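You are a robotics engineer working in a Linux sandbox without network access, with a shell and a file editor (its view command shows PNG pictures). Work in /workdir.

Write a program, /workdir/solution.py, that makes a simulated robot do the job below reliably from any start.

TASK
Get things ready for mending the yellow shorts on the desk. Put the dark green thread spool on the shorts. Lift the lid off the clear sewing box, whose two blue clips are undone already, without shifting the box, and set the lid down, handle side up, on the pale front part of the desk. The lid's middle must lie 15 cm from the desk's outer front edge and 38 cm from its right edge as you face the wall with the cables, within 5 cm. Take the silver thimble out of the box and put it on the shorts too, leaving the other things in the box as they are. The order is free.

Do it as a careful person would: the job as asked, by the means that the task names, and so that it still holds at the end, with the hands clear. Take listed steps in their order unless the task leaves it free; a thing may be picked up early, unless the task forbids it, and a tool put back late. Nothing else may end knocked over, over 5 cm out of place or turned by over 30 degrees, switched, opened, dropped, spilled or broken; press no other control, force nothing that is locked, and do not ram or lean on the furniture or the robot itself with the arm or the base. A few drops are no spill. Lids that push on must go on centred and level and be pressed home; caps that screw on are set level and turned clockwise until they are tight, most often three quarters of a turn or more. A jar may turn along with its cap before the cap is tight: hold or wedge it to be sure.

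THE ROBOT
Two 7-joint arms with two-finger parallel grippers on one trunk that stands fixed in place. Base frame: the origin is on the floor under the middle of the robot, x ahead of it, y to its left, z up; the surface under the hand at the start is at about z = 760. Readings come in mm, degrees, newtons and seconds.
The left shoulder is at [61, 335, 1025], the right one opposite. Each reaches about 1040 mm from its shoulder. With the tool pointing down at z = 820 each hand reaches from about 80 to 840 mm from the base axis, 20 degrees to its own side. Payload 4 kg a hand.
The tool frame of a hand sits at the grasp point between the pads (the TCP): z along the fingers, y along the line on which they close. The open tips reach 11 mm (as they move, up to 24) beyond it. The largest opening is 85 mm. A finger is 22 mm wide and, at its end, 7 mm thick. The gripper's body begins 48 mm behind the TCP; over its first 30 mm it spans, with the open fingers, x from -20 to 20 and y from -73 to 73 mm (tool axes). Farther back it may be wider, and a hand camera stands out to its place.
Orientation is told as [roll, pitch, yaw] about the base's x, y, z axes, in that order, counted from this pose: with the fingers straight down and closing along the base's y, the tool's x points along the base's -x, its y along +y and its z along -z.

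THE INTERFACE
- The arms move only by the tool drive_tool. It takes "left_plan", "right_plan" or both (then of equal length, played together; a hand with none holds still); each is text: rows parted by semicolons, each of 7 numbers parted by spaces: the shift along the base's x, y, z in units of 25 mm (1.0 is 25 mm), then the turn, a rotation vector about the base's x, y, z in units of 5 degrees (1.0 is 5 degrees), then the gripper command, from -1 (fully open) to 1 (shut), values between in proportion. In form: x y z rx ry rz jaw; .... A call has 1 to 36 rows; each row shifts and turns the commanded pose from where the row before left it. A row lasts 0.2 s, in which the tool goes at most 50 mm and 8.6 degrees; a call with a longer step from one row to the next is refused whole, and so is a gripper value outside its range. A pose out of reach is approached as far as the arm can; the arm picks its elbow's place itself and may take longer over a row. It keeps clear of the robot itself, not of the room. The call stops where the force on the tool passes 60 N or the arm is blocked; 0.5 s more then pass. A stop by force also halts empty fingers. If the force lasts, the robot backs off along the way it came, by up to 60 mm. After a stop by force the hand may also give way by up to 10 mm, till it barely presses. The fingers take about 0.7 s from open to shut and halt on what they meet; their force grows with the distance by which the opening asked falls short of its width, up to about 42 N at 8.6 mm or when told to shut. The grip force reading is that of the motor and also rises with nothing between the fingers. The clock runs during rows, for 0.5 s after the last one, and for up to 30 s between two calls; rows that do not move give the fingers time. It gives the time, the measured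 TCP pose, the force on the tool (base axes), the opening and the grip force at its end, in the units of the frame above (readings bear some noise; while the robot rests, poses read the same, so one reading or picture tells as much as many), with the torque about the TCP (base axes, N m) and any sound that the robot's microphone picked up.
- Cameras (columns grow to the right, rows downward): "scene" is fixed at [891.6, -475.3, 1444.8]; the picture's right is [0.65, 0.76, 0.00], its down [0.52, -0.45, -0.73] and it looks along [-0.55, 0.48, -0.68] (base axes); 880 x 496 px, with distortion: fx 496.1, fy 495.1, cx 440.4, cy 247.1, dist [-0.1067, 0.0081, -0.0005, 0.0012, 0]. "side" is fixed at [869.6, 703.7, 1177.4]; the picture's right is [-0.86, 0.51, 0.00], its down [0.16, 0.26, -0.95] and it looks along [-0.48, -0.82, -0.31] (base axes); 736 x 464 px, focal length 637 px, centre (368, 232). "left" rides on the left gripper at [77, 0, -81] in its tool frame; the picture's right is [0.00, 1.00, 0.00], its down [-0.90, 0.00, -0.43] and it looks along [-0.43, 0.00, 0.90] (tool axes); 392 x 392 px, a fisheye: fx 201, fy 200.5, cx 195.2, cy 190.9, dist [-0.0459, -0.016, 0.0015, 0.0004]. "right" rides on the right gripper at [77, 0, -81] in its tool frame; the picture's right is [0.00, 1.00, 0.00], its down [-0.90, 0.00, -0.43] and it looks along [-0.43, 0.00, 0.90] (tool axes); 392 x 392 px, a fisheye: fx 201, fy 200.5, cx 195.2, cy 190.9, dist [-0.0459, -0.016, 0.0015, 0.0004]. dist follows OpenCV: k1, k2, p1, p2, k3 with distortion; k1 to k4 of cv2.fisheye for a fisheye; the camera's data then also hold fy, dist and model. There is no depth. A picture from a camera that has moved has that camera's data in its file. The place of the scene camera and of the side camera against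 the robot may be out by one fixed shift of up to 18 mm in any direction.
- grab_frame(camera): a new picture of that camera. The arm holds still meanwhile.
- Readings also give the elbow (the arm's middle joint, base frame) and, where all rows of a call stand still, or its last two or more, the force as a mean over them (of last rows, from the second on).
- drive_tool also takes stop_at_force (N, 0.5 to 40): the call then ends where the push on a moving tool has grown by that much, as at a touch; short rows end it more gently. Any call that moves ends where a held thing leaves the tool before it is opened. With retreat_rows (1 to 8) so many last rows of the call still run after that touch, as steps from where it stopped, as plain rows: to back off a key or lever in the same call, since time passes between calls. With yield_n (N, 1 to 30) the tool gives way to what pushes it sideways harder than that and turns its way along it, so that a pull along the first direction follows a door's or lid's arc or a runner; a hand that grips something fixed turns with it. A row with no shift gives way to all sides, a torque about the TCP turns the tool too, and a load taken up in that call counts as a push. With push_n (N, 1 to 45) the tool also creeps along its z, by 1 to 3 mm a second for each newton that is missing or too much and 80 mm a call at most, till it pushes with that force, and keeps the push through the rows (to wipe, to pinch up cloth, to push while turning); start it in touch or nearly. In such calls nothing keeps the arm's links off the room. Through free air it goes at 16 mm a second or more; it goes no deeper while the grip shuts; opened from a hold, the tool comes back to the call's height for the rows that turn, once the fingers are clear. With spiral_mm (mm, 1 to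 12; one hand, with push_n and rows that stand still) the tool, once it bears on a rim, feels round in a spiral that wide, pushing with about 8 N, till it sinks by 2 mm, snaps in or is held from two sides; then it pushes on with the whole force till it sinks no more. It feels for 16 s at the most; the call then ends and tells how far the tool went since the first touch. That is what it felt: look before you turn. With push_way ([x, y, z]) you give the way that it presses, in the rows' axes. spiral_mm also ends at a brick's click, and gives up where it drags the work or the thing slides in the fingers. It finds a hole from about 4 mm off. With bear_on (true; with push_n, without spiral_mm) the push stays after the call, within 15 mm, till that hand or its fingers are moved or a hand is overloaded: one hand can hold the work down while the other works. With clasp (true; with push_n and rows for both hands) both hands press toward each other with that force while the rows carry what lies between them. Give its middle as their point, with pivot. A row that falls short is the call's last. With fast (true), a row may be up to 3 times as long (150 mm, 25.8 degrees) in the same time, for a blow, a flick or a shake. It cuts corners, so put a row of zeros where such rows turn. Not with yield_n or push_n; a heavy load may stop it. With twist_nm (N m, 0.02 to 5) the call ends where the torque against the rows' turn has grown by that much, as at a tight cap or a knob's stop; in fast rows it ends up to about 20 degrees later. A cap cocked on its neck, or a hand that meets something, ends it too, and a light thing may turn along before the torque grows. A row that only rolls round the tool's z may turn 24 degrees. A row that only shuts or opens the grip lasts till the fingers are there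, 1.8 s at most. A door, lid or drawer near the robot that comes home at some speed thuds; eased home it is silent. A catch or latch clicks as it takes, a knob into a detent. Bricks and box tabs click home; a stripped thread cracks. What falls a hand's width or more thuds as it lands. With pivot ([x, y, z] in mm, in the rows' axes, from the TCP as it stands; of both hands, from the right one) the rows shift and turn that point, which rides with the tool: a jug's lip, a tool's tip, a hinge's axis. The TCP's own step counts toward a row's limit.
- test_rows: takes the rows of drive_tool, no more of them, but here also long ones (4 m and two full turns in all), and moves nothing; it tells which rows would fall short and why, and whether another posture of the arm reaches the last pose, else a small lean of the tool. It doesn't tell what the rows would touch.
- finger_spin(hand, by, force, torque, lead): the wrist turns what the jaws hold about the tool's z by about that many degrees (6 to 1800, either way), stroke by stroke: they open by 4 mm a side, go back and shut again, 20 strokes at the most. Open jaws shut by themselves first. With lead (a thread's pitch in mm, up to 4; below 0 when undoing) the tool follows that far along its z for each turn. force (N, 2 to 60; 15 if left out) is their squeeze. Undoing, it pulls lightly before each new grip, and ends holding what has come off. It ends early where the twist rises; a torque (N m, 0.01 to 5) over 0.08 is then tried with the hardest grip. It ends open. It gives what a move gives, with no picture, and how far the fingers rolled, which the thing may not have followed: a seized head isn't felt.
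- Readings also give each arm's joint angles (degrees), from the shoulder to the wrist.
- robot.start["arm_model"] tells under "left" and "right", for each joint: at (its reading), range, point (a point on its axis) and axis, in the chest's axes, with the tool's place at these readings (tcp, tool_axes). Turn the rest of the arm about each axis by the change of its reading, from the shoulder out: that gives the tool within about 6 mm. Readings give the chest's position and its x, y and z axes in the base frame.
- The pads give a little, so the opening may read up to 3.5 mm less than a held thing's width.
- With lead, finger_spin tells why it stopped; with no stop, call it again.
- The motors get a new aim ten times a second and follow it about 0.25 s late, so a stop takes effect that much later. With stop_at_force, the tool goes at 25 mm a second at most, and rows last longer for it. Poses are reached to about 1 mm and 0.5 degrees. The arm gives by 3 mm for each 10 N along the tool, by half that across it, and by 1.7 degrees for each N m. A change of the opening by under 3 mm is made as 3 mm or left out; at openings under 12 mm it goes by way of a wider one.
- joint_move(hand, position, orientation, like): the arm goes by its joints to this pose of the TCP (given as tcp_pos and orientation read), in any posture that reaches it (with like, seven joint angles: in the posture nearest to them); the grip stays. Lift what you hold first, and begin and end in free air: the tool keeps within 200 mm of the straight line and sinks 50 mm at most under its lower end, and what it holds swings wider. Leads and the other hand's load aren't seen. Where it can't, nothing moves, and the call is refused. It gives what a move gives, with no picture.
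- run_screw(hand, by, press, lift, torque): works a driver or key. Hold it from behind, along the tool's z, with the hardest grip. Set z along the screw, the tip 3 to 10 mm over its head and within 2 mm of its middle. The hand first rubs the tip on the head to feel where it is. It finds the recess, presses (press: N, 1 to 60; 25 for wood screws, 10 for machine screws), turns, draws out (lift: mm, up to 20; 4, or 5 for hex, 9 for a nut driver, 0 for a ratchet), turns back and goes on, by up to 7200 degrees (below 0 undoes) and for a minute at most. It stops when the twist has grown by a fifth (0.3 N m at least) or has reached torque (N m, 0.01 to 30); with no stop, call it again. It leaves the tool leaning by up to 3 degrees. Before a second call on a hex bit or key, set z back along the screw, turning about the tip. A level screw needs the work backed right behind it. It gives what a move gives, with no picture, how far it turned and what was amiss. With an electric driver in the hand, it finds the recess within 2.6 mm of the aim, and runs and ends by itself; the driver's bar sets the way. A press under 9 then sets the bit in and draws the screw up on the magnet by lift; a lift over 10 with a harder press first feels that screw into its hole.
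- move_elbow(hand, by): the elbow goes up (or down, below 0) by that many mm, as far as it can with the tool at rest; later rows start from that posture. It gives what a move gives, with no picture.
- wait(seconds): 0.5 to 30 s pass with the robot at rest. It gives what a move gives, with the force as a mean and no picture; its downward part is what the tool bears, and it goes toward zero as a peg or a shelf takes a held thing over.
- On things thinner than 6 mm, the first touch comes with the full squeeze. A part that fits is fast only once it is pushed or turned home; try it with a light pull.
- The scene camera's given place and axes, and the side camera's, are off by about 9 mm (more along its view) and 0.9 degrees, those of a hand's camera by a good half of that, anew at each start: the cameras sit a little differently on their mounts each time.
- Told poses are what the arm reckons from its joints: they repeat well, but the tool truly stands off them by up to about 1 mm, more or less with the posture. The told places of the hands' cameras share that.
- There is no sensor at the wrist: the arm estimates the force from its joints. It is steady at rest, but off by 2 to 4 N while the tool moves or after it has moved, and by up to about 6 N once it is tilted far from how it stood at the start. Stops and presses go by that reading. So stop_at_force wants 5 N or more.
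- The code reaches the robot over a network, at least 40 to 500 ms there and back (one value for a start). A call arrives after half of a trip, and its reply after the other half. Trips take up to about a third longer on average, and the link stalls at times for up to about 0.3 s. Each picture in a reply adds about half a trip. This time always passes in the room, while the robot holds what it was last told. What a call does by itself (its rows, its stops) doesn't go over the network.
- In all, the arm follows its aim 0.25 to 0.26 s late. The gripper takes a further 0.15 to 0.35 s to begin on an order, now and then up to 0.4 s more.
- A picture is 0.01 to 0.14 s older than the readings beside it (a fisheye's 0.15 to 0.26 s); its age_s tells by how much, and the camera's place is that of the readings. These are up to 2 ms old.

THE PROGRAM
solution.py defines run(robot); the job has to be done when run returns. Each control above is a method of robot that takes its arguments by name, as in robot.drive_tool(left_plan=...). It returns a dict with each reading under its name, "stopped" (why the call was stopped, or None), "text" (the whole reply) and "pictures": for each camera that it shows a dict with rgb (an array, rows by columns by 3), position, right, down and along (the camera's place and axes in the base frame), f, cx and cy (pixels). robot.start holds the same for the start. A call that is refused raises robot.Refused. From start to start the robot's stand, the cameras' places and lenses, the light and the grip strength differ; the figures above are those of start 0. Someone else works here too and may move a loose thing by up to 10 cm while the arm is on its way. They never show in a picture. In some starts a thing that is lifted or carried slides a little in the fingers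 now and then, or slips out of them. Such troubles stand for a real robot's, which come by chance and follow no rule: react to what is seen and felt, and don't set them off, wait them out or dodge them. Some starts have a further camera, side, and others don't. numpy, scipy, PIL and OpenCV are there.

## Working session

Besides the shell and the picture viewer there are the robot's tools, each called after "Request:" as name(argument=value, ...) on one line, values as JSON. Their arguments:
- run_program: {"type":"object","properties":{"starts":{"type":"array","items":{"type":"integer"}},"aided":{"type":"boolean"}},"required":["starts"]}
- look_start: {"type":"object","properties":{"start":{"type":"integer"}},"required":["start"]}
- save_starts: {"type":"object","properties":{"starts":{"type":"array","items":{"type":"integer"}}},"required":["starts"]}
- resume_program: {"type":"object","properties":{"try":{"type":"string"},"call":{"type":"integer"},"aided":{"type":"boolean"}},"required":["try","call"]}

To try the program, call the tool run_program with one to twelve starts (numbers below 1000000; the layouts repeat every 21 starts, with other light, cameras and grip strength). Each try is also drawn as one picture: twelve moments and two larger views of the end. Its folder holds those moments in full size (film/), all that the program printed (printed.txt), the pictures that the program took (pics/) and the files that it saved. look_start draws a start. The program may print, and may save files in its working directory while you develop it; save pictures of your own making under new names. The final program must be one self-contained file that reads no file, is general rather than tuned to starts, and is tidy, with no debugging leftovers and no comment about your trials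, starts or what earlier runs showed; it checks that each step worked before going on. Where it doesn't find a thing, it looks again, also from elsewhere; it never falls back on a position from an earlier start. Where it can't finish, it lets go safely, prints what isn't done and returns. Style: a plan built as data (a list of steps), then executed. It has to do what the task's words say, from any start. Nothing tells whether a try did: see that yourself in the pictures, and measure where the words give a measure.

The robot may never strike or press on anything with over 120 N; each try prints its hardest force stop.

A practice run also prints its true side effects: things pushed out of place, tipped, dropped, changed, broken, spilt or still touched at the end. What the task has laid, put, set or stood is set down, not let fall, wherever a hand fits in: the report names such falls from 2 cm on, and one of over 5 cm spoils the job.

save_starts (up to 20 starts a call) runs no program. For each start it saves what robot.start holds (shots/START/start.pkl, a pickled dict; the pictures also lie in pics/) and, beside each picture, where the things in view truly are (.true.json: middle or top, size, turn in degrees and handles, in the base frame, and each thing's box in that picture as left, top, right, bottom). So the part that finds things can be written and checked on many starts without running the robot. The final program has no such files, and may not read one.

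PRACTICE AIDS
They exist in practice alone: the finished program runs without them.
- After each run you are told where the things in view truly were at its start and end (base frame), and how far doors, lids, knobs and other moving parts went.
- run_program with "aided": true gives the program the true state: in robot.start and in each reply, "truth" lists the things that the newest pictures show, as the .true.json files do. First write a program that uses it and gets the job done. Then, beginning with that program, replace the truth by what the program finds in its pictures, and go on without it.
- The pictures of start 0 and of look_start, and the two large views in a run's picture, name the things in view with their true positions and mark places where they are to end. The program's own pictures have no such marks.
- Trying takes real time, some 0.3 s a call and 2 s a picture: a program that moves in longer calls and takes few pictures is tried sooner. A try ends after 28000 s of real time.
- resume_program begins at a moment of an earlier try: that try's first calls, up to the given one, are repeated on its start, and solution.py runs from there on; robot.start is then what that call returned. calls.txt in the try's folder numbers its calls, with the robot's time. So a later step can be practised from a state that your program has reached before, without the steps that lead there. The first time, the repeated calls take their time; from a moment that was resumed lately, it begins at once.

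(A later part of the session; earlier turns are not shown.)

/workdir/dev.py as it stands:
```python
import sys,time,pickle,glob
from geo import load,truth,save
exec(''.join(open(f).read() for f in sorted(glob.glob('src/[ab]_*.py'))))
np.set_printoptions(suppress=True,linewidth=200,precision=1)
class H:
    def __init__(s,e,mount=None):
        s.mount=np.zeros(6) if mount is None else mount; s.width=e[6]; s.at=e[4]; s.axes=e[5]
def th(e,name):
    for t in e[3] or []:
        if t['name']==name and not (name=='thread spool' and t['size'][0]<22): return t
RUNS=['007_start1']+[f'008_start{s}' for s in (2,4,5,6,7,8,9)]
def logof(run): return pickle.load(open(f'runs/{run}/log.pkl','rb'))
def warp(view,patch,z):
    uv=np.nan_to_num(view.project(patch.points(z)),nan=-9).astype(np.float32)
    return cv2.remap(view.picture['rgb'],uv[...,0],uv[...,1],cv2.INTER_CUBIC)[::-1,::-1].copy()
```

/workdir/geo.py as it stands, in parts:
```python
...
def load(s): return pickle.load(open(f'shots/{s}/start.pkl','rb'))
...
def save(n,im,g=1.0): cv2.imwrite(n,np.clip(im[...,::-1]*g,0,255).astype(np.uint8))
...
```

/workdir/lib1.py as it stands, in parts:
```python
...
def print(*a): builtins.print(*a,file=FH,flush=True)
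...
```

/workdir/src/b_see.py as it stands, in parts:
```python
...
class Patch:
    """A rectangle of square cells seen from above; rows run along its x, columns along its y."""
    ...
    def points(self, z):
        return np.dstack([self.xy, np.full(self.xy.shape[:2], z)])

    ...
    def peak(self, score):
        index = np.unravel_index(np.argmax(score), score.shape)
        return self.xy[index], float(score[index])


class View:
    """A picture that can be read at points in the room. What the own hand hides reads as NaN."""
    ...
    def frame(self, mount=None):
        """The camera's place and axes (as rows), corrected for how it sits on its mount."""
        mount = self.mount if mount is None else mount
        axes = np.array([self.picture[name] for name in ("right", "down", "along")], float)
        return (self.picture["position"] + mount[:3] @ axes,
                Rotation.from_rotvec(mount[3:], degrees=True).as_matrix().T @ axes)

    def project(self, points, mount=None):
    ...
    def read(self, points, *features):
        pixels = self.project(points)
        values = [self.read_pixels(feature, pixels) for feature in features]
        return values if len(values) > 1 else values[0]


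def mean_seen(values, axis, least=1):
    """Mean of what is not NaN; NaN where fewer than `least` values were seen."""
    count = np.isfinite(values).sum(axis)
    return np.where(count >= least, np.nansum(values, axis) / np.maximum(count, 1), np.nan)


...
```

View /workdir/v/m.png

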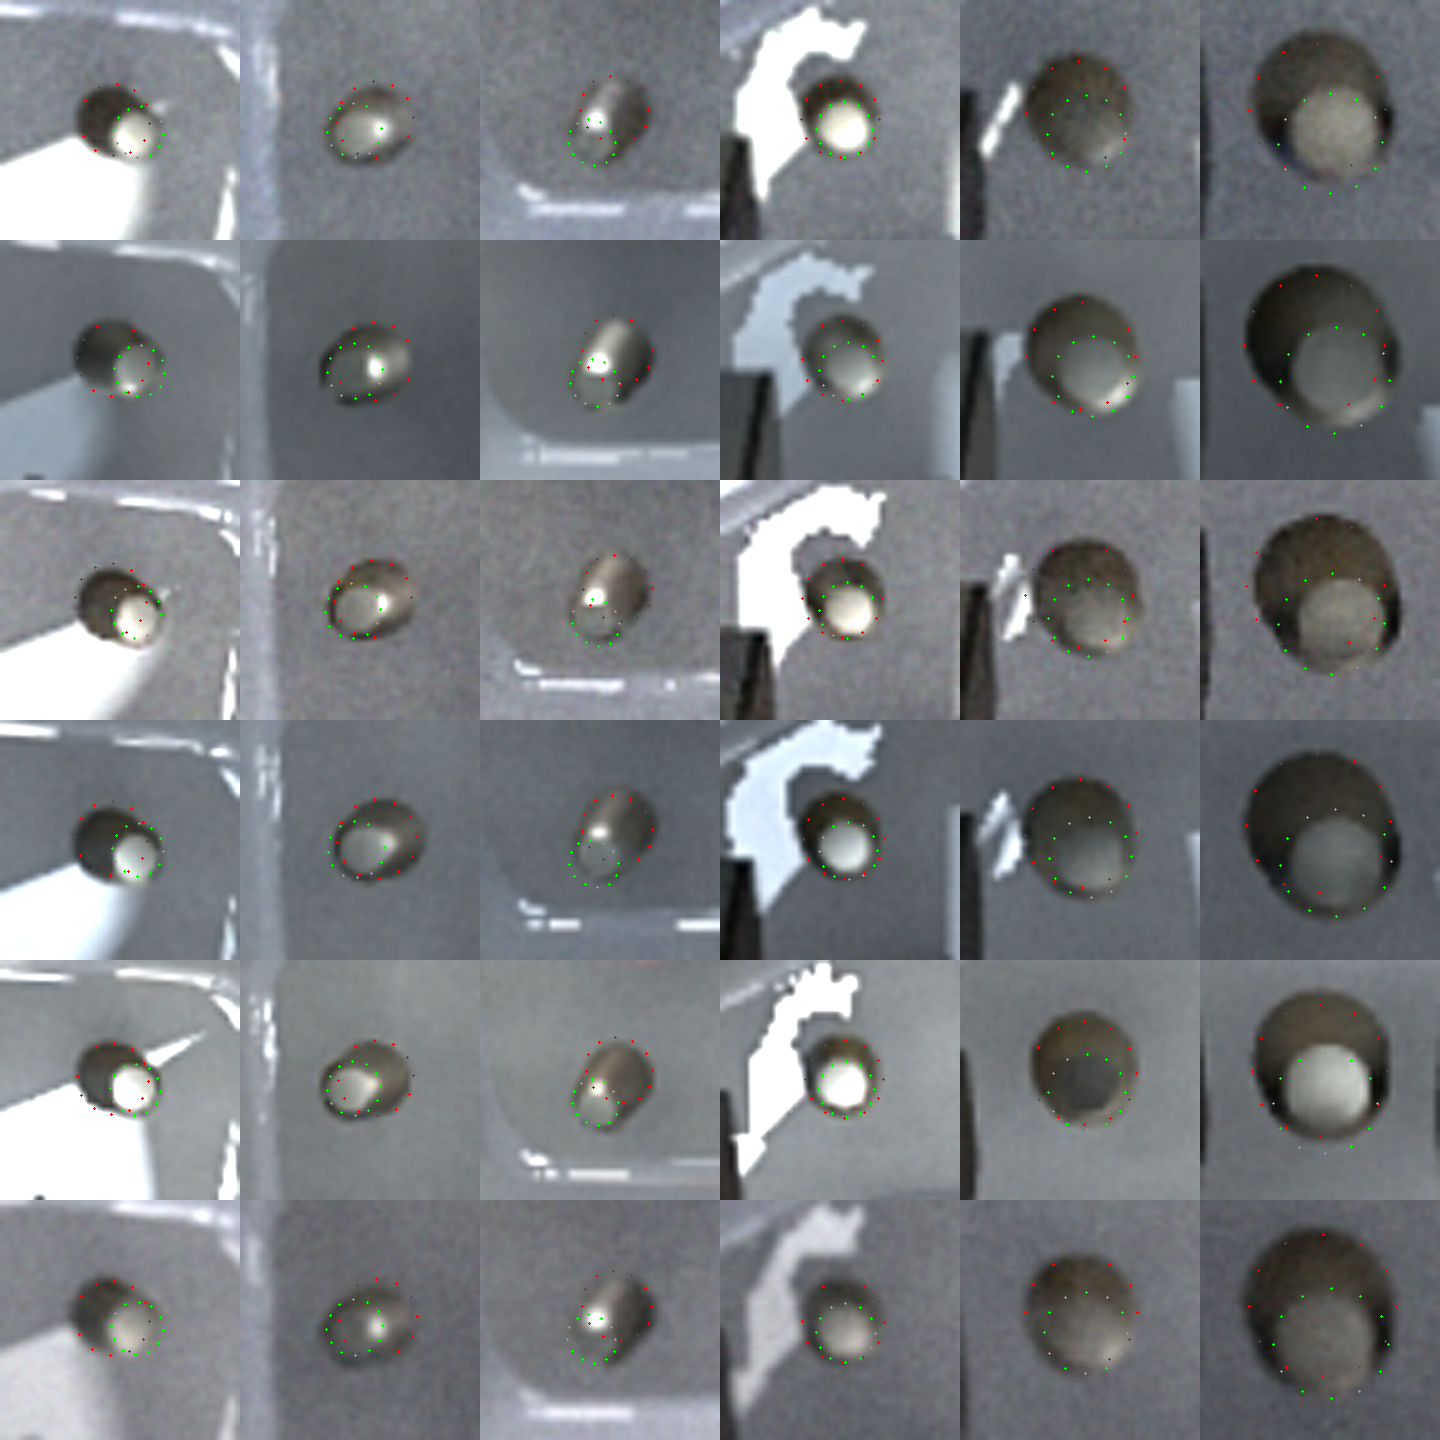

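```bash
cd /workdir && cat > t5.py <<'EOF'
from dev import *
rows=[]; M=pickle.load(open('mounts.pkl','rb'))
for run in RUNS[:5]:
    L=logof(run)
    tv=[e for e in L if e[0] in('thimble held','thimble down','thimble placed','end') and e[1]=='left']
    row=[]
    for e in tv:
        t=th(e,'thimble'); T=np.array(t['centre'])
        v=View(e[2],H(e,M[run])); c=v.project(T); k=4
        x0,y0=int(c[0])-30,int(c[1])-30
        im=cv2.resize(e[2]['rgb'][y0:y0+60,x0:x0+60],None,fx=k,fy=k,interpolation=cv2.INTER_CUBIC)
        row.append(np.clip(im*1.6,0,255).astype(np.uint8))
    print(run,[(e[0],th(e,'thimble')['centre'],th(e,'thimble')['tilt']) for e in tv[-3:]])
    rows.append(np.hstack(row))
save('v/m.png',np.vstack(rows))
L=logof(RUNS[3])
es=[e for e in L if e[0] in('desk','wide','spool','spool at','spool held','spool placed','lid held','lid placed','thimble placed')]
print([e[0] for e in es])
es=es[:6]+es[7:10]+es[-3:]
save('v/m1.png',np.vstack([np.hstack([e[2]['rgb'] for e in es[i:i+4]]) for i in (0,4,8)]),1.5)
EOF
python3 t5.py
```

```text
Traceback (most recent call last):
  File "/workdir/t5.py", line 11, in <module>
    im=cv2.resize(e[2]['rgb'][y0:y0+60,x0:x0+60],None,fx=k,fy=k,interpolation=cv2.INTER_CUBIC)
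cv2.error: OpenCV(4.12.0) /io/opencv/modules/imgproc/src/resize.cpp:4208: error: (-215:Assertion failed) !ssize.empty() in function 'resize'
```

View /workdir/v/m.png

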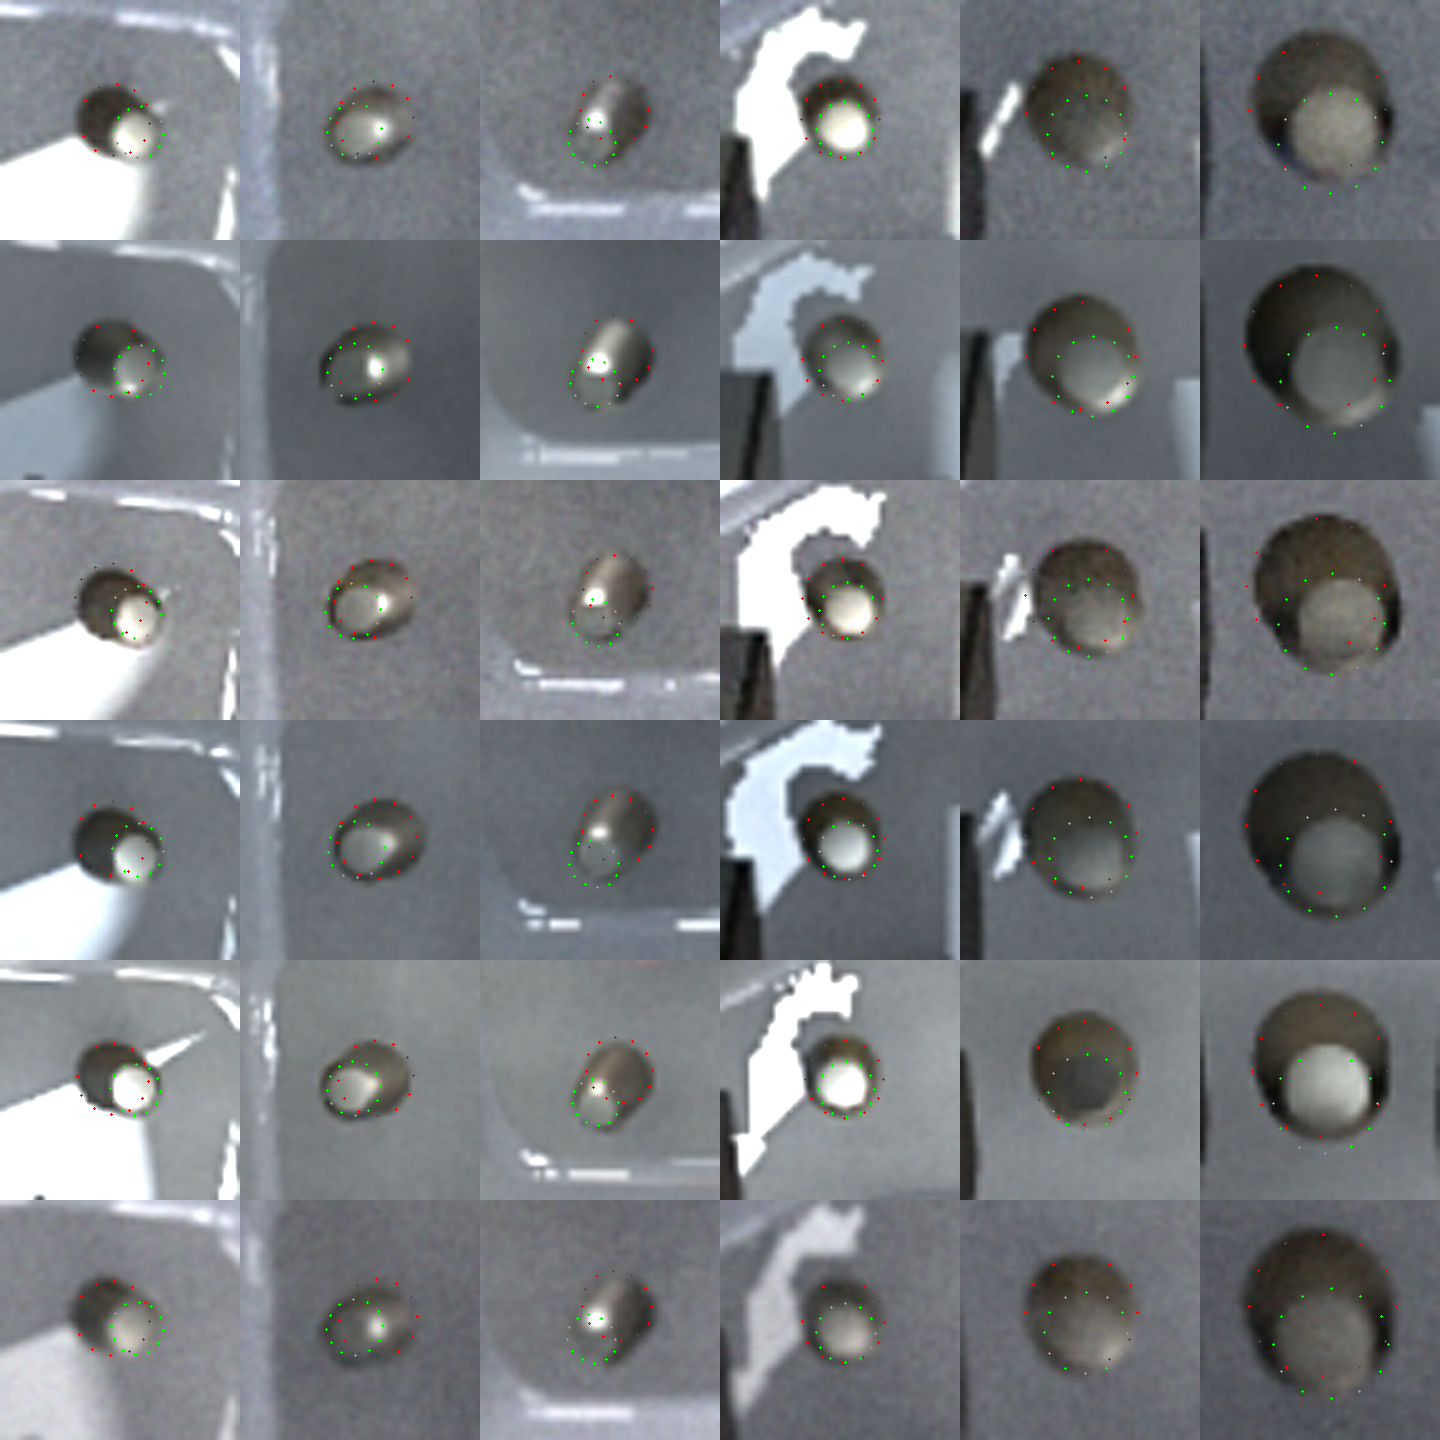

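View /workdir/v/m1.png

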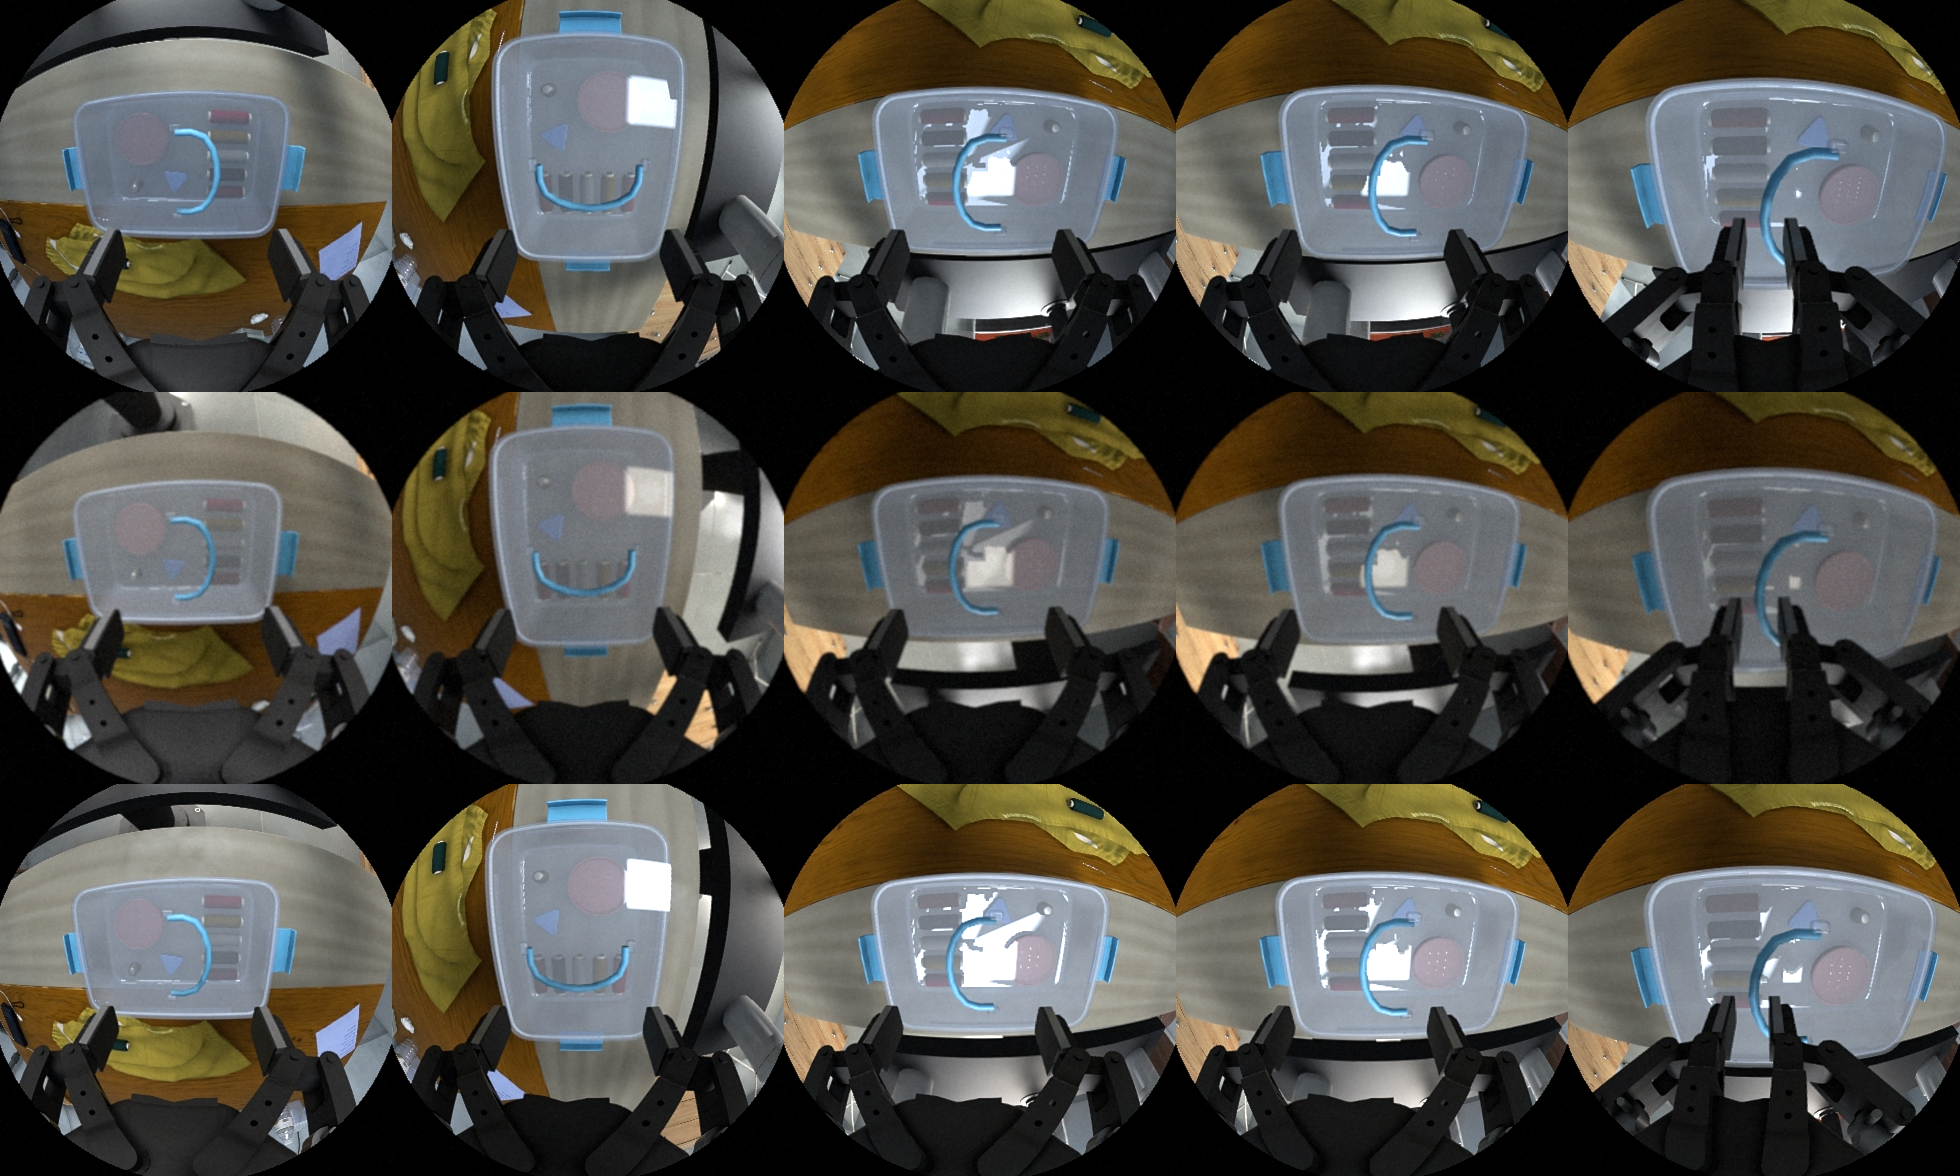

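```bash
cd /workdir && sed -i "s/im=cv2.resize(e\[2\]\['rgb'\]\[y0:y0+60,x0:x0+60\]/im=cv2.resize(cv2.getRectSubPix(e[2]['rgb'],(60,60),(float(c[0]),float(c[1])))/; s/k=4/k=3/" t5.py && python3 t5.py && python3 -c "
import cv2
a=cv2.imread('/workdir/v/m1.png'); cv2.imwrite('/workdir/v/m1.png',cv2.resize(a,None,fx=.8,fy=.8,interpolation=cv2.INTER_AREA))"
```

```text
007_start1 [('thimble down', [743.0, 147.0, 773.0], 3), ('thimble placed', [742.0, 154.0, 775.0], 10), ('end', [742.0, 154.0, 775.0], 10)]
008_start2 [('thimble down', [743.0, 97.0, 773.0], 4), ('thimble placed', [742.0, 97.0, 775.0], 2), ('end', [742.0, 97.0, 775.0], 2)]
008_start4 [('thimble down', [694.0, 98.0, 773.0], 6), ('thimble placed', [692.0, 98.0, 774.0], 7), ('end', [692.0, 98.0, 774.0], 7)]
008_start5 [('thimble down', [593.0, 147.0, 773.0], 4), ('thimble placed', [592.0, 148.0, 775.0], 6), ('end', [592.0, 148.0, 775.0], 6)]
008_start6 [('thimble down', [644.0, 98.0, 773.0], 4), ('thimble placed', [643.0, 102.0, 774.0], 12), ('end', [643.0, 102.0, 774.0], 12)]
['desk', 'wide', 'spool', 'spool', 'spool at', 'spool held', 'spool held', 'spool held', 'spool placed', 'lid held', 'lid held', 'lid held', 'lid held', 'lid placed', 'thimble placed']
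```

View /workdir/v/m.png

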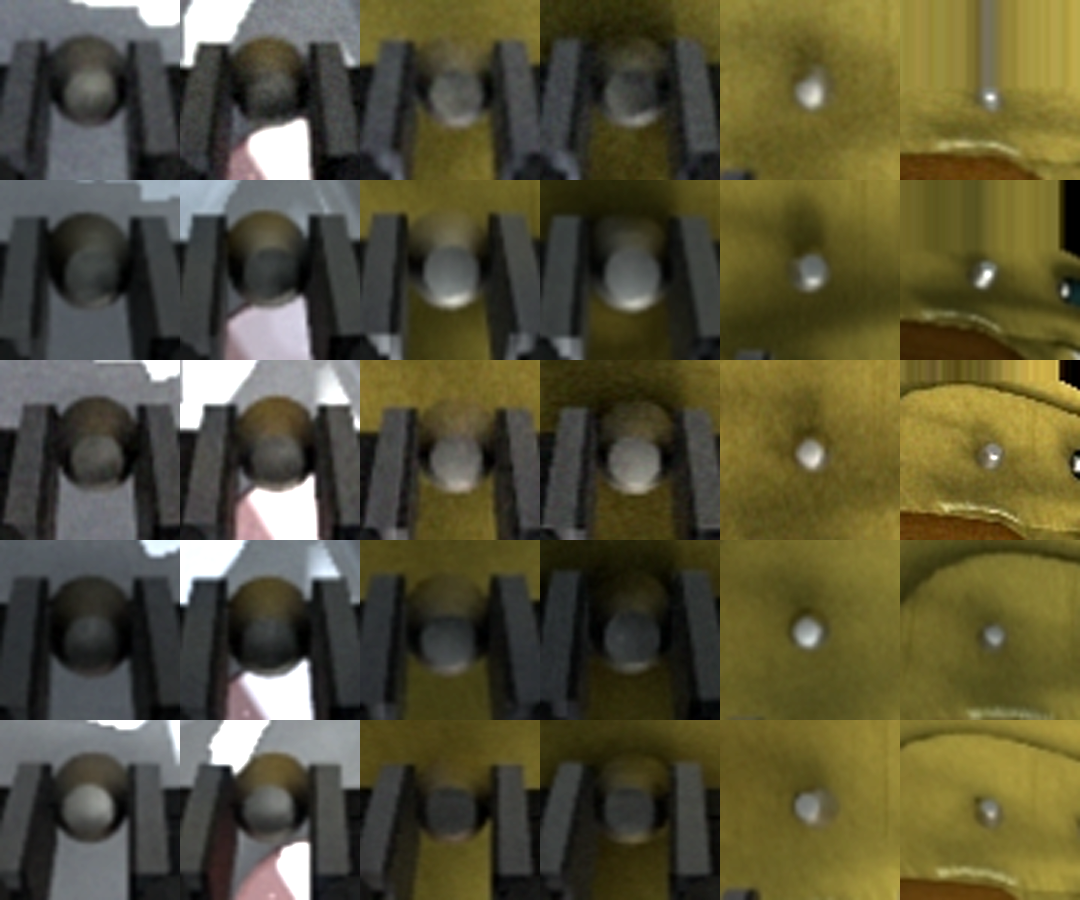

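View /workdir/v/m1.png

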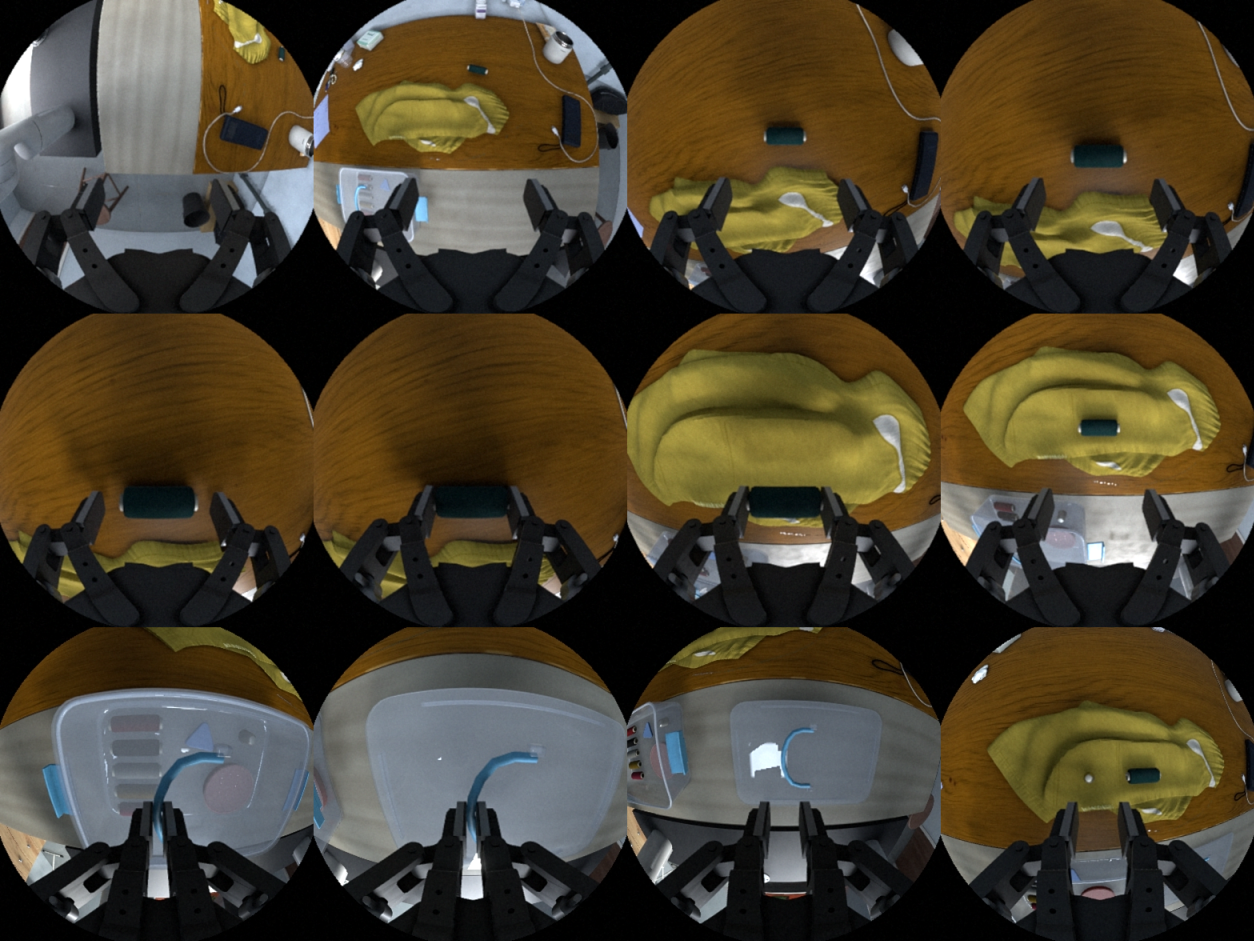

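```bash
cd /workdir && cat > t6.py <<'EOF'
from dev import *
M=pickle.load(open('mounts.pkl','rb'))
def oddness(view,patch,z):
    green,blue,dusk=view.read(patch.points(z),'green','blue','dusk')
    size=2*round(22/patch.cell)+1
    def off(f,lo,k):
        q=np.clip((np.nan_to_num(f,nan=np.nanmedian(f))-lo)*k,0,255)
        return (q-cv2.medianBlur(np.round(q).astype(np.uint8),size))/k, cv2.medianBlur(np.round(q).astype(np.uint8),size)/k+lo
    dd,gd=off(dusk,-5.6,64); db,gb=off(blue,-2.5,64); dg,gg=off(green,-2,64)
    warm=gb<-0.4
    odd=np.where(warm,np.clip(db/0.45,0,1),np.clip(np.maximum(dd/0.25,-dd/0.6),0,1))
    odd=np.where((np.abs(green+0.03)>0.3)|(blue>0.25)|(~warm&(blue<-0.6)),-1,odd)
    return np.where(np.isnan(blue),np.nan,odd)
def scores(views,patch,floor):
    out=[]
    n=round(20/patch.cell); r=np.hypot(*np.mgrid[-n:n+1,-n:n+1])*patch.cell
    disc=(r<9).astype(np.float32); ring=((r>13)&(r<19)).astype(np.float32)
    for v in views:
        odd=oddness(v,patch,floor+11); seen=np.isfinite(odd).astype(np.float32); odd=np.nan_to_num(odd).astype(np.float32)
        a=cv2.filter2D(odd,-1,disc/disc.sum()); b=cv2.filter2D(np.abs(odd),-1,ring/ring.sum())
        s=cv2.filter2D(seen,-1,disc/disc.sum())
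        out.append(np.where(s>0.95,a-1.5*b,np.nan))
    return np.nan_to_num(mean_seen(np.array(out),0,min(2,len(views))),nan=-1)
if __name__=='__main__':
  ims=[]
  for run in RUNS:
    L=logof(run)
    tv=[e for e in L if e[0]=='thimble']
    views=[View(e[2],H(e,M[run])) for e in tv]
    T=np.array(th(tv[-1],'thimble')['centre']); b=np.array(th(tv[-1],'sewing box')['centre'])
    patch=Patch(b,(100,135),1.0); ok=(np.abs(patch.xy-b[:2])<BOX_INSIDE-7).all(-1)
    o=run
    for vs in (views[:3],views[:1],views[1:2],views[2:3],views[3:4],views[4:5]):
        sc=np.where(ok,scores(vs,patch,764),-1); c,s=patch.peak(sc)
        second=np.where(np.linalg.norm(patch.xy-T[:2],axis=-1)>15,sc,-1).max()
        o+=' | %s %.2f/%.2f'%(c-T[:2],s,second)
    e=[e for e in L if e[0]=='thimble placed'][0]; T=np.array(th(e,'thimble')['centre'])
    patch=Patch(T,(150,200),1.0); sc=scores([View(e[2],H(e,M[run]))],patch,763); c,s=patch.peak(sc)
    second=np.where(np.linalg.norm(patch.xy-T[:2],axis=-1)>15,sc,-1).max()
    print(o,'|| %s %.2f/%.2f'%(c-T[:2],s,second))
EOF
python3 t6.py
```

```text
007_start1 | [1. 3.] 0.38/0.29 | [-88.  41.] 0.37/0.37 | [-99.  -3.] 0.68/0.68 | [-1.  5.] 0.49/0.31 | [-71.  12.] 0.65/0.65 | [ 4. -1.] 0.78/0.49 || [-1. -2.] 0.87/0.65
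008_start2 | [2. 2.] 0.47/0.30 | [4. 4.] 0.54/0.30 | [2. 0.] 0.58/0.55 | [-2.  5.] 0.52/0.31 | [ 3. -1.] 0.37/0.31 | [4. 0.] 0.51/0.34 || [-1.  0.] 0.93/0.62
008_start4 | [0. 1.] 0.40/0.27 | [2. 3.] 0.35/0.34 | [-98.  -7.] 0.69/0.69 | [-2.  4.] 0.50/0.31 | [-66.  11.] 0.54/0.54 | [ 3. -2.] 0.78/0.31 || [-3. -1.] 0.74/0.69
008_start5 | [-2.  2.] 0.37/0.30 | [1. 3.] 0.38/0.35 | [-98.  -3.] 0.80/0.80 | [-5.  6.] 0.51/0.32 | [-64.  12.] 0.47/0.47 | [4. 0.] 0.67/0.45 || [-2.  0.] 0.76/0.73
008_start6 | [1. 2.] 0.44/0.27 | [-97. -29.] 0.36/0.36 | [0. 0.] 0.59/0.36 | [-2.  4.] 0.65/0.33 | [-51.   9.] 0.47/0.47 | [ 4. -1.] 0.78/0.45 || [ 1. -2.] 0.91/0.69
008_start7 | [2. 3.] 0.51/0.31 | [-84.  45.] 0.59/0.59 | [1. 1.] 0.62/0.49 | [0. 5.] 0.59/0.31 | [-52.   7.] 0.48/0.48 | [3. 0.] 0.65/0.46 || [-1.  0.] 0.87/0.55
008_start8 | [1. 3.] 0.42/0.32 | [3. 4.] 0.52/0.33 | [-101.   -1.] 0.57/0.57 | [-1.  4.] 0.50/0.32 | [-71.  14.] 0.49/0.49 | [ 3. -1.] 0.66/0.39 || [-1. -1.] 0.97/0.68
008_start9 | [0. 2.] 0.46/0.31 | [2. 3.] 0.48/0.35 | [-94.  -6.] 0.77/0.77 | [-2.  4.] 0.51/0.31 | [-16. -23.] 0.55/0.55 | [ 4. -1.] 0.65/0.59 || [-1. -1.] 0.82/0.67
```

```bash
cd /workdir && cat > t7.py <<'EOF'
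from dev import *
M=pickle.load(open('mounts.pkl','rb'))
def scores(views,patch,floor):
    angles = np.arange(16) * np.pi / 8
    outward = np.stack([np.cos(angles), np.sin(angles)], axis=1)
    out=[]; col=[]
    for view in views:
        eye=view.frame()[0]
        top=eye[:2]+(patch.xy-eye[:2])*(eye[2]-floor-2)/(eye[2]-floor-THIMBLE_HEIGHT+1)
        ring=lambda r: np.insert(patch.xy[:,:,None]+r*outward,2,floor+2,axis=-1)
        level=np.nanpercentile(view.read(Patch(patch.xy.mean((0,1)),(40,40),4).points(floor) if patch.x[-1]<40 else patch.points(floor),'dusk'),60)
        ins,g,b=view.read(ring(THIMBLE_RADIUS-2),'dusk','green','blue')
        o1=view.read(ring(THIMBLE_RADIUS+2.5),'dusk'); o2=view.read(ring(THIMBLE_RADIUS+6),'dusk')
        outs=np.maximum(np.maximum(o1,o2),level-0.15)
        c=np.clip((ins-outs)/0.25,-1,1)
        c=np.where((np.abs(g+0.05)>0.3)|(b>0.2)|(b<-0.7),np.minimum(c,0),c)
        hid=np.linalg.norm(ring(THIMBLE_RADIUS+1)[...,:2]-top[:,:,None],axis=-1)<THIMBLE_TOP_RADIUS*1.1+2.5
        out.append(np.where(hid,np.nan,c))
    per=mean_seen(np.array(out),0)
    srt=np.sort(per,-1)
    return np.nan_to_num(0.5*mean_seen(per,-1,8)+0.5*mean_seen(srt[...,:5],-1,5),nan=-1)
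if __name__=='__main__':
  for run in RUNS:
    L=logof(run)
    tv=[e for e in L if e[0] in('thimble','thimble at')]
    views=[View(e[2],H(e,M[run])) for e in tv]
    T=np.array(th(tv[-2],'thimble')['centre']); b=np.array(th(tv[-2],'sewing box')['centre'])
    patch=Patch(b,(70,105),1.0)
    o=run[4:]
    for vs in (views[:3],views[:1],views[1:2],views[2:3],views[3:4],views[4:5],views[5:6]):
        sc=scores(vs,patch,764); c,s=patch.peak(np.where(np.linalg.norm(patch.xy-T[:2],axis=-1)<15,sc,-1))
        second=np.where(np.linalg.norm(patch.xy-T[:2],axis=-1)>15,sc,-1).max()
        o+=' | %s %.2f/%.2f'%(c-T[:2],s,second)
    print(o)
EOF
python3 t7.py
```

```text
start1 | [-1.  1.] 0.62/0.60 | [0. 1.] 1.00/1.00 | [-1.  1.] 0.66/1.00 | [-3.  2.] 0.46/0.88 | [ 4. -1.] 1.00/0.23 | [ 0. -2.] 1.00/0.66 | [ 7. -3.] 0.25/0.42
start2 | [-2.  0.] 0.31/0.61 | [1. 2.] 1.00/1.00 | [-3.  0.] 0.25/1.00 | [7. 7.] 0.31/0.86 | [ 1. -2.] 1.00/0.60 | [-1. -1.] 1.00/0.49 | [14.  4.] 0.13/0.33
start4 | [-2. -1.] 0.64/0.49 | [-2. -1.] 1.00/0.91 | [-1.  0.] 0.70/1.00 | [-3.  0.] 0.41/0.70 | [-2.  0.] 1.00/0.84 | [-2. -2.] 1.00/0.46 | [-2. -3.] 0.79/0.38
start5 | [-2.  1.] 0.82/0.60 | [-2.  1.] 1.00/1.00 | [-2. -1.] 1.00/1.00 | [-4.  2.] 0.63/0.83 | [-1.  0.] 1.00/0.84 | [ 0. -2.] 0.87/0.45 | [ 0. -3.] 0.36/0.37
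start6 | [0. 0.] 1.00/0.52 | [0. 0.] 1.00/0.91 | [-1.  0.] 1.00/0.95 | [0. 0.] 1.00/0.74 | [1. 0.] 1.00/0.28 | [-1.  0.] 1.00/0.42 | [10.  5.] 0.45/0.44
start7 | [-1.  1.] 0.67/0.76 | [0. 2.] 1.00/1.00 | [0. 1.] 0.74/1.00 | [-1.  1.] 0.51/0.89 | [ 3. -1.] 1.00/0.25 | [ 0. -1.] 1.00/0.40 | [6. 0.] 0.36/0.48
start8 | [-2.  0.] 0.51/0.81 | [-1.  1.] 1.00/1.00 | [-1.  0.] 0.55/1.00 | [-4.  2.] 0.29/0.99 | [ 4. -2.] 0.95/0.24 | [-1. -2.] 1.00/0.37 | [-2. -2.] 1.00/0.47
start9 | [-1.  0.] 0.87/0.50 | [-1.  0.] 1.00/0.75 | [-1.  0.] 0.92/0.98 | [-2.  0.] 0.79/0.91 | [-1. -2.] 1.00/0.81 | [-2. -4.] 0.76/0.47 | [-1. -4.] 0.53/0.44
```

```bash
cd /workdir && cat > t8.py <<'EOF'
from dev import *
M=pickle.load(open('mounts.pkl','rb'))
def edges(view,patch,z):
    f=np.dstack(view.read(patch.points(z),'dusk')[None]).astype(np.float32)[...,0]
    f=cv2.GaussianBlur(f,(0,0),0.9/patch.cell)
    return np.hypot(*np.gradient(f,patch.cell))
rows=[]
for run in [RUNS[i] for i in (0,1,3,6)]:
    L=logof(run)
    tv=[e for e in L if e[0] in('thimble','thimble at')]
    views=[View(e[2],H(e,M[run])) for e in tv]
    b=np.array(th(tv[-2],'sewing box')['centre'])
    patch=Patch(b,(90,120),1.0)
    E=[edges(v,patch,775) for v in views]
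    print([round(float(np.nanmedian(e)),4) for e in E])
    rows.append(np.hstack([np.nan_to_num(e,nan=0.02)[::-1,::-1] for e in E]))
cv2.imwrite('v/m.png',np.clip(np.vstack(rows)/0.08*255,0,255).astype(np.uint8))
EOF
python3 t8.py
```

```text
[0.0215, 0.0114, 0.0116, 0.021, 0.024, 0.0207]
[0.0155, 0.0084, 0.0082, 0.0196, 0.0194, 0.0212]
[0.0178, 0.0092, 0.0098, 0.0179, 0.0235, 0.029]
[0.0188, 0.0112, 0.0113, 0.0179, 0.0173, 0.0124]
```

View /workdir/v/m.png

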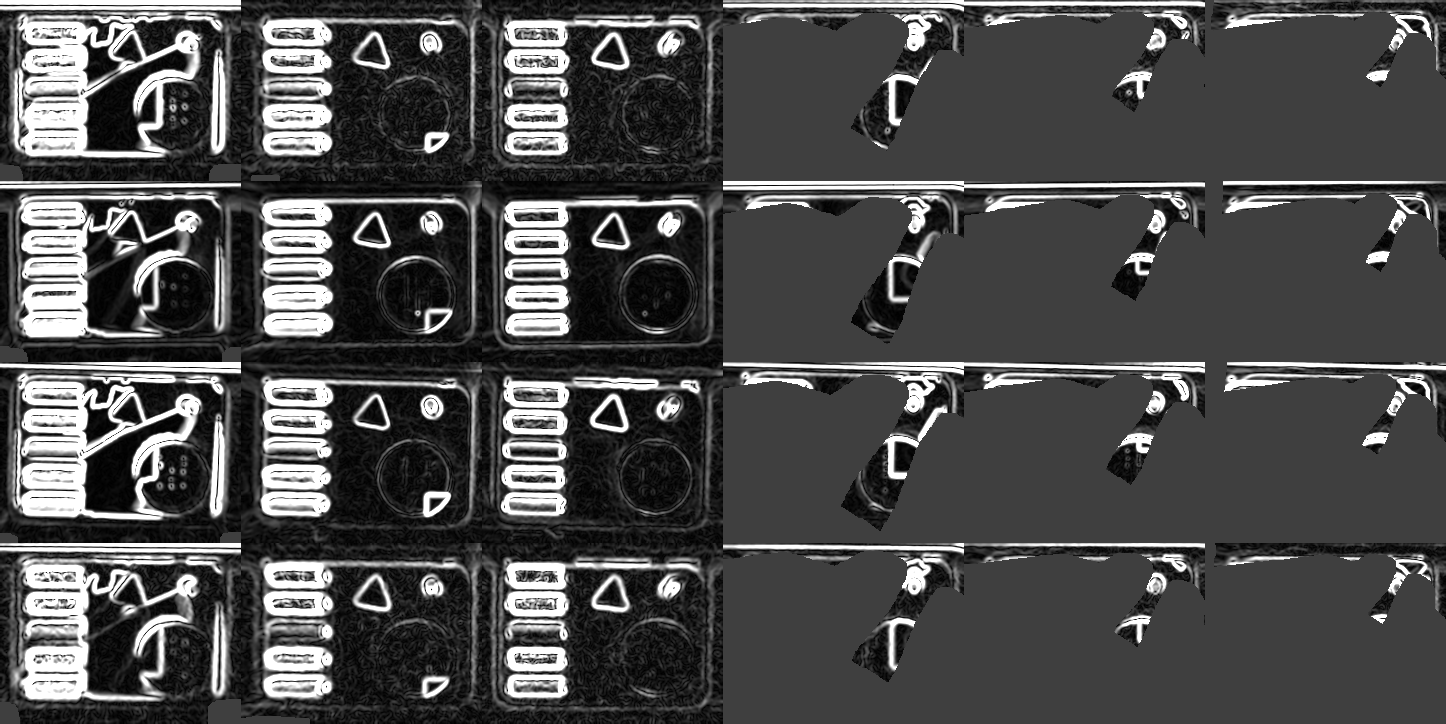

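```bash
cd /workdir && cat > t9.py <<'EOF'
from dev import *
M=pickle.load(open('mounts.pkl','rb'))
OFF=float(sys.argv[1]); TH=float(sys.argv[2])
def edges(view,patch,z):
    f=np.log(np.exp(-view.read(patch.points(z),'dusk'))-6+OFF).astype(np.float32)
    f=cv2.GaussianBlur(f,(0,0),0.9/patch.cell)
    return np.clip(np.hypot(*np.gradient(f,patch.cell))/TH-0.25,0,1)
def scores(views,patch,floor):
    E=np.sort([edges(v,patch,floor+11) for v in views],0)
    n=round(20/patch.cell); r=np.hypot(*np.mgrid[-n:n+1,-n:n+1])*patch.cell
    disc=(r<9.5).astype(np.float32); ring=((r>14)&(r<20)).astype(np.float32)
    e=mean_seen(E[:max(1,len(views)-1)],0)
    a=cv2.filter2D(np.nan_to_num(e),-1,disc/disc.sum())
    b=cv2.filter2D(np.nan_to_num(E[0]),-1,ring/ring.sum())
    return a-2*b,e
for run in RUNS:
    L=logof(run)
    tv=[e for e in L if e[0] in('thimble','thimble at')]
    views=[View(e[2],H(e,M[run])) for e in tv]
    T=np.array(th(tv[-2],'thimble')['centre']); b=np.array(th(tv[-2],'sewing box')['centre'])
    patch=Patch(b,(95,130),1.0); ok=(np.abs(patch.xy-b[:2])<BOX_INSIDE-7).all(-1)
    o=run[4:]
    def rep(vs,patch,ok,T):
        sc,e=scores(vs,patch,764); sc=np.where(ok,sc,-1); c,s=patch.peak(np.where(np.linalg.norm(patch.xy-T[:2],axis=-1)<15,sc,-1))
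        for _ in range(4):
            w=np.nan_to_num(e)*(np.linalg.norm(patch.xy-c,axis=-1)<14); c=(patch.xy*w[...,None]).sum((0,1))/max(w.sum(),1e-6)
        second=np.where(np.linalg.norm(patch.xy-T[:2],axis=-1)>15,sc,-1).max()
        return ' | %s %.2f/%.2f'%(c-T[:2],s,second)
    for vs in (views[:3],views[1:3],views[:2],views[3:4],views[4:5]): o+=rep(vs,patch,ok,T)
    e=[e for e in L if e[0]=='thimble placed'][0]; T=np.array(th(e,'thimble')['centre'])
    print(o,'|'+rep([View(e[2],H(e,M[run]))],Patch(T,(150,200),1.0),True,T))
EOF
python3 t9.py 6 0.05; python3 t9.py 25 0.035
```

```text
start1 | [-0.3  2.3] 0.84/0.37 | [-0.2  2.1] 0.75/0.31 | [-0.   1.3] 0.80/0.31 | [ 5.7 -2.8] 0.57/0.36 | [ 2.1 -2.7] 0.79/0.46 | | [-0.1 -1.5] 0.41/0.43
start2 | [0.2 2.2] 0.82/0.41 | [0.  1.7] 0.77/0.35 | [1.3 0.9] 0.78/0.33 | [ 4.8 -4.3] 0.44/0.35 | [ 0.7 -3.2] 0.73/0.62 | | [-0.2  0.2] 0.42/0.43
start4 | [-1.3  0.8] 0.84/0.37 | [-1.5  0.8] 0.76/0.28 | [-1.  -0.3] 0.81/0.32 | [ 5.1 -2.7] 0.67/0.40 | [ 1.  -2.8] 0.83/0.61 | | [ 0.  -0.8] 0.18/0.32
start5 | [-2.5  1.6] 0.77/0.41 | [-2.5  1.4] 0.66/0.34 | [-2.5  0.3] 0.83/0.30 | [ 6.1 -2.8] 0.60/0.44 | [ 1.2 -2. ] 0.80/0.66 | | [0.4 0.7] 0.73/0.43
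start6 | [0.4 0.9] 0.77/0.31 | [0.3 0.4] 0.66/0.23 | [0.5 0.5] 0.83/0.30 | [ 5.8 -0.6] 0.58/0.33 | [ 2.2 -1.7] 0.84/0.50 | | [ 0.8 -1.7] 0.69/0.49
start7 | [0.6 3.1] 0.77/0.40 | [0.8 2.2] 0.66/0.33 | [1.  2.1] 0.71/0.35 | [ 5.3 -0.4] 0.60/0.39 | [ 2.  -1.1] 0.89/0.52 | | [-0.3  0.4] 0.31/0.48
start8 | [-1.1  2.7] 0.81/0.33 | [-0.6  1.4] 0.73/0.28 | [-0.6  1.7] 0.73/0.27 | [ 5.1 -1.7] 0.63/0.31 | [ 1.8 -2.6] 0.83/0.47 | | [-1.9 -1.5] 0.25/0.46
start9 | [-1.   1.3] 0.83/0.35 | [-0.8  0.7] 0.75/0.27 | [-0.4  0.6] 0.85/0.28 | [ -7.3 -10.6] 0.08/0.49 | [-2.2 -4.7] 0.67/0.54 | | [-0.1 -0.5] 0.73/0.49
start1 | [-0.4  2.1] 0.86/0.37 | [-0.2  2. ] 0.78/0.29 | [-0.1  1.2] 0.82/0.30 | [ 5.6 -2.9] 0.55/0.36 | [ 2.  -2.8] 0.79/0.45 | | [-0.2 -1.5] 0.53/0.44
start2 | [0.1 2.1] 0.84/0.37 | [0.1 1.6] 0.79/0.31 | [1.2 0.7] 0.80/0.30 | [ 5.  -4.4] 0.41/0.37 | [ 0.6 -3.3] 0.73/0.63 | | [-0.5  0.1] 0.66/0.43
start4 | [-1.4  0.6] 0.86/0.36 | [-1.5  0.7] 0.79/0.26 | [-1.2 -0.5] 0.83/0.30 | [ 5.  -2.8] 0.63/0.41 | [ 0.8 -2.9] 0.84/0.61 | | [-0.4 -0.8] 0.35/0.46
start5 | [-2.5  1.4] 0.80/0.39 | [-2.4  1.2] 0.70/0.32 | [-2.5  0.2] 0.86/0.30 | [ 6.1 -2.9] 0.58/0.46 | [ 1.1 -2.1] 0.80/0.65 | | [-0.   0.6] 0.80/0.44
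start6 | [0.3 0.8] 0.80/0.31 | [0.4 0.4] 0.70/0.25 | [0.4 0.4] 0.85/0.30 | [ 5.5 -0.7] 0.57/0.37 | [ 2.1 -1.8] 0.82/0.50 | | [ 0.7 -1.6] 0.76/0.51
start7 | [0.5 2.9] 0.80/0.37 | [0.7 2.1] 0.68/0.30 | [0.9 2. ] 0.73/0.28 | [ 5.  -0.3] 0.59/0.40 | [ 1.9 -1.2] 0.91/0.52 | | [-0.5  0.2] 0.51/0.53
start8 | [-1.1  2.6] 0.83/0.32 | [-0.6  1.3] 0.74/0.26 | [-0.7  1.6] 0.76/0.24 | [ 4.9 -1.8] 0.60/0.33 | [ 1.7 -2.6] 0.83/0.48 | | [-1.5 -1.4] 0.54/0.43
start9 | [-1.1  1.2] 0.86/0.37 | [-0.8  0.6] 0.79/0.25 | [-0.5  0.4] 0.86/0.30 | [ -7.7 -10.8] 0.08/0.51 | [-2.3 -4.7] 0.67/0.51 | | [-0.4 -0.7] 0.82/0.52
```

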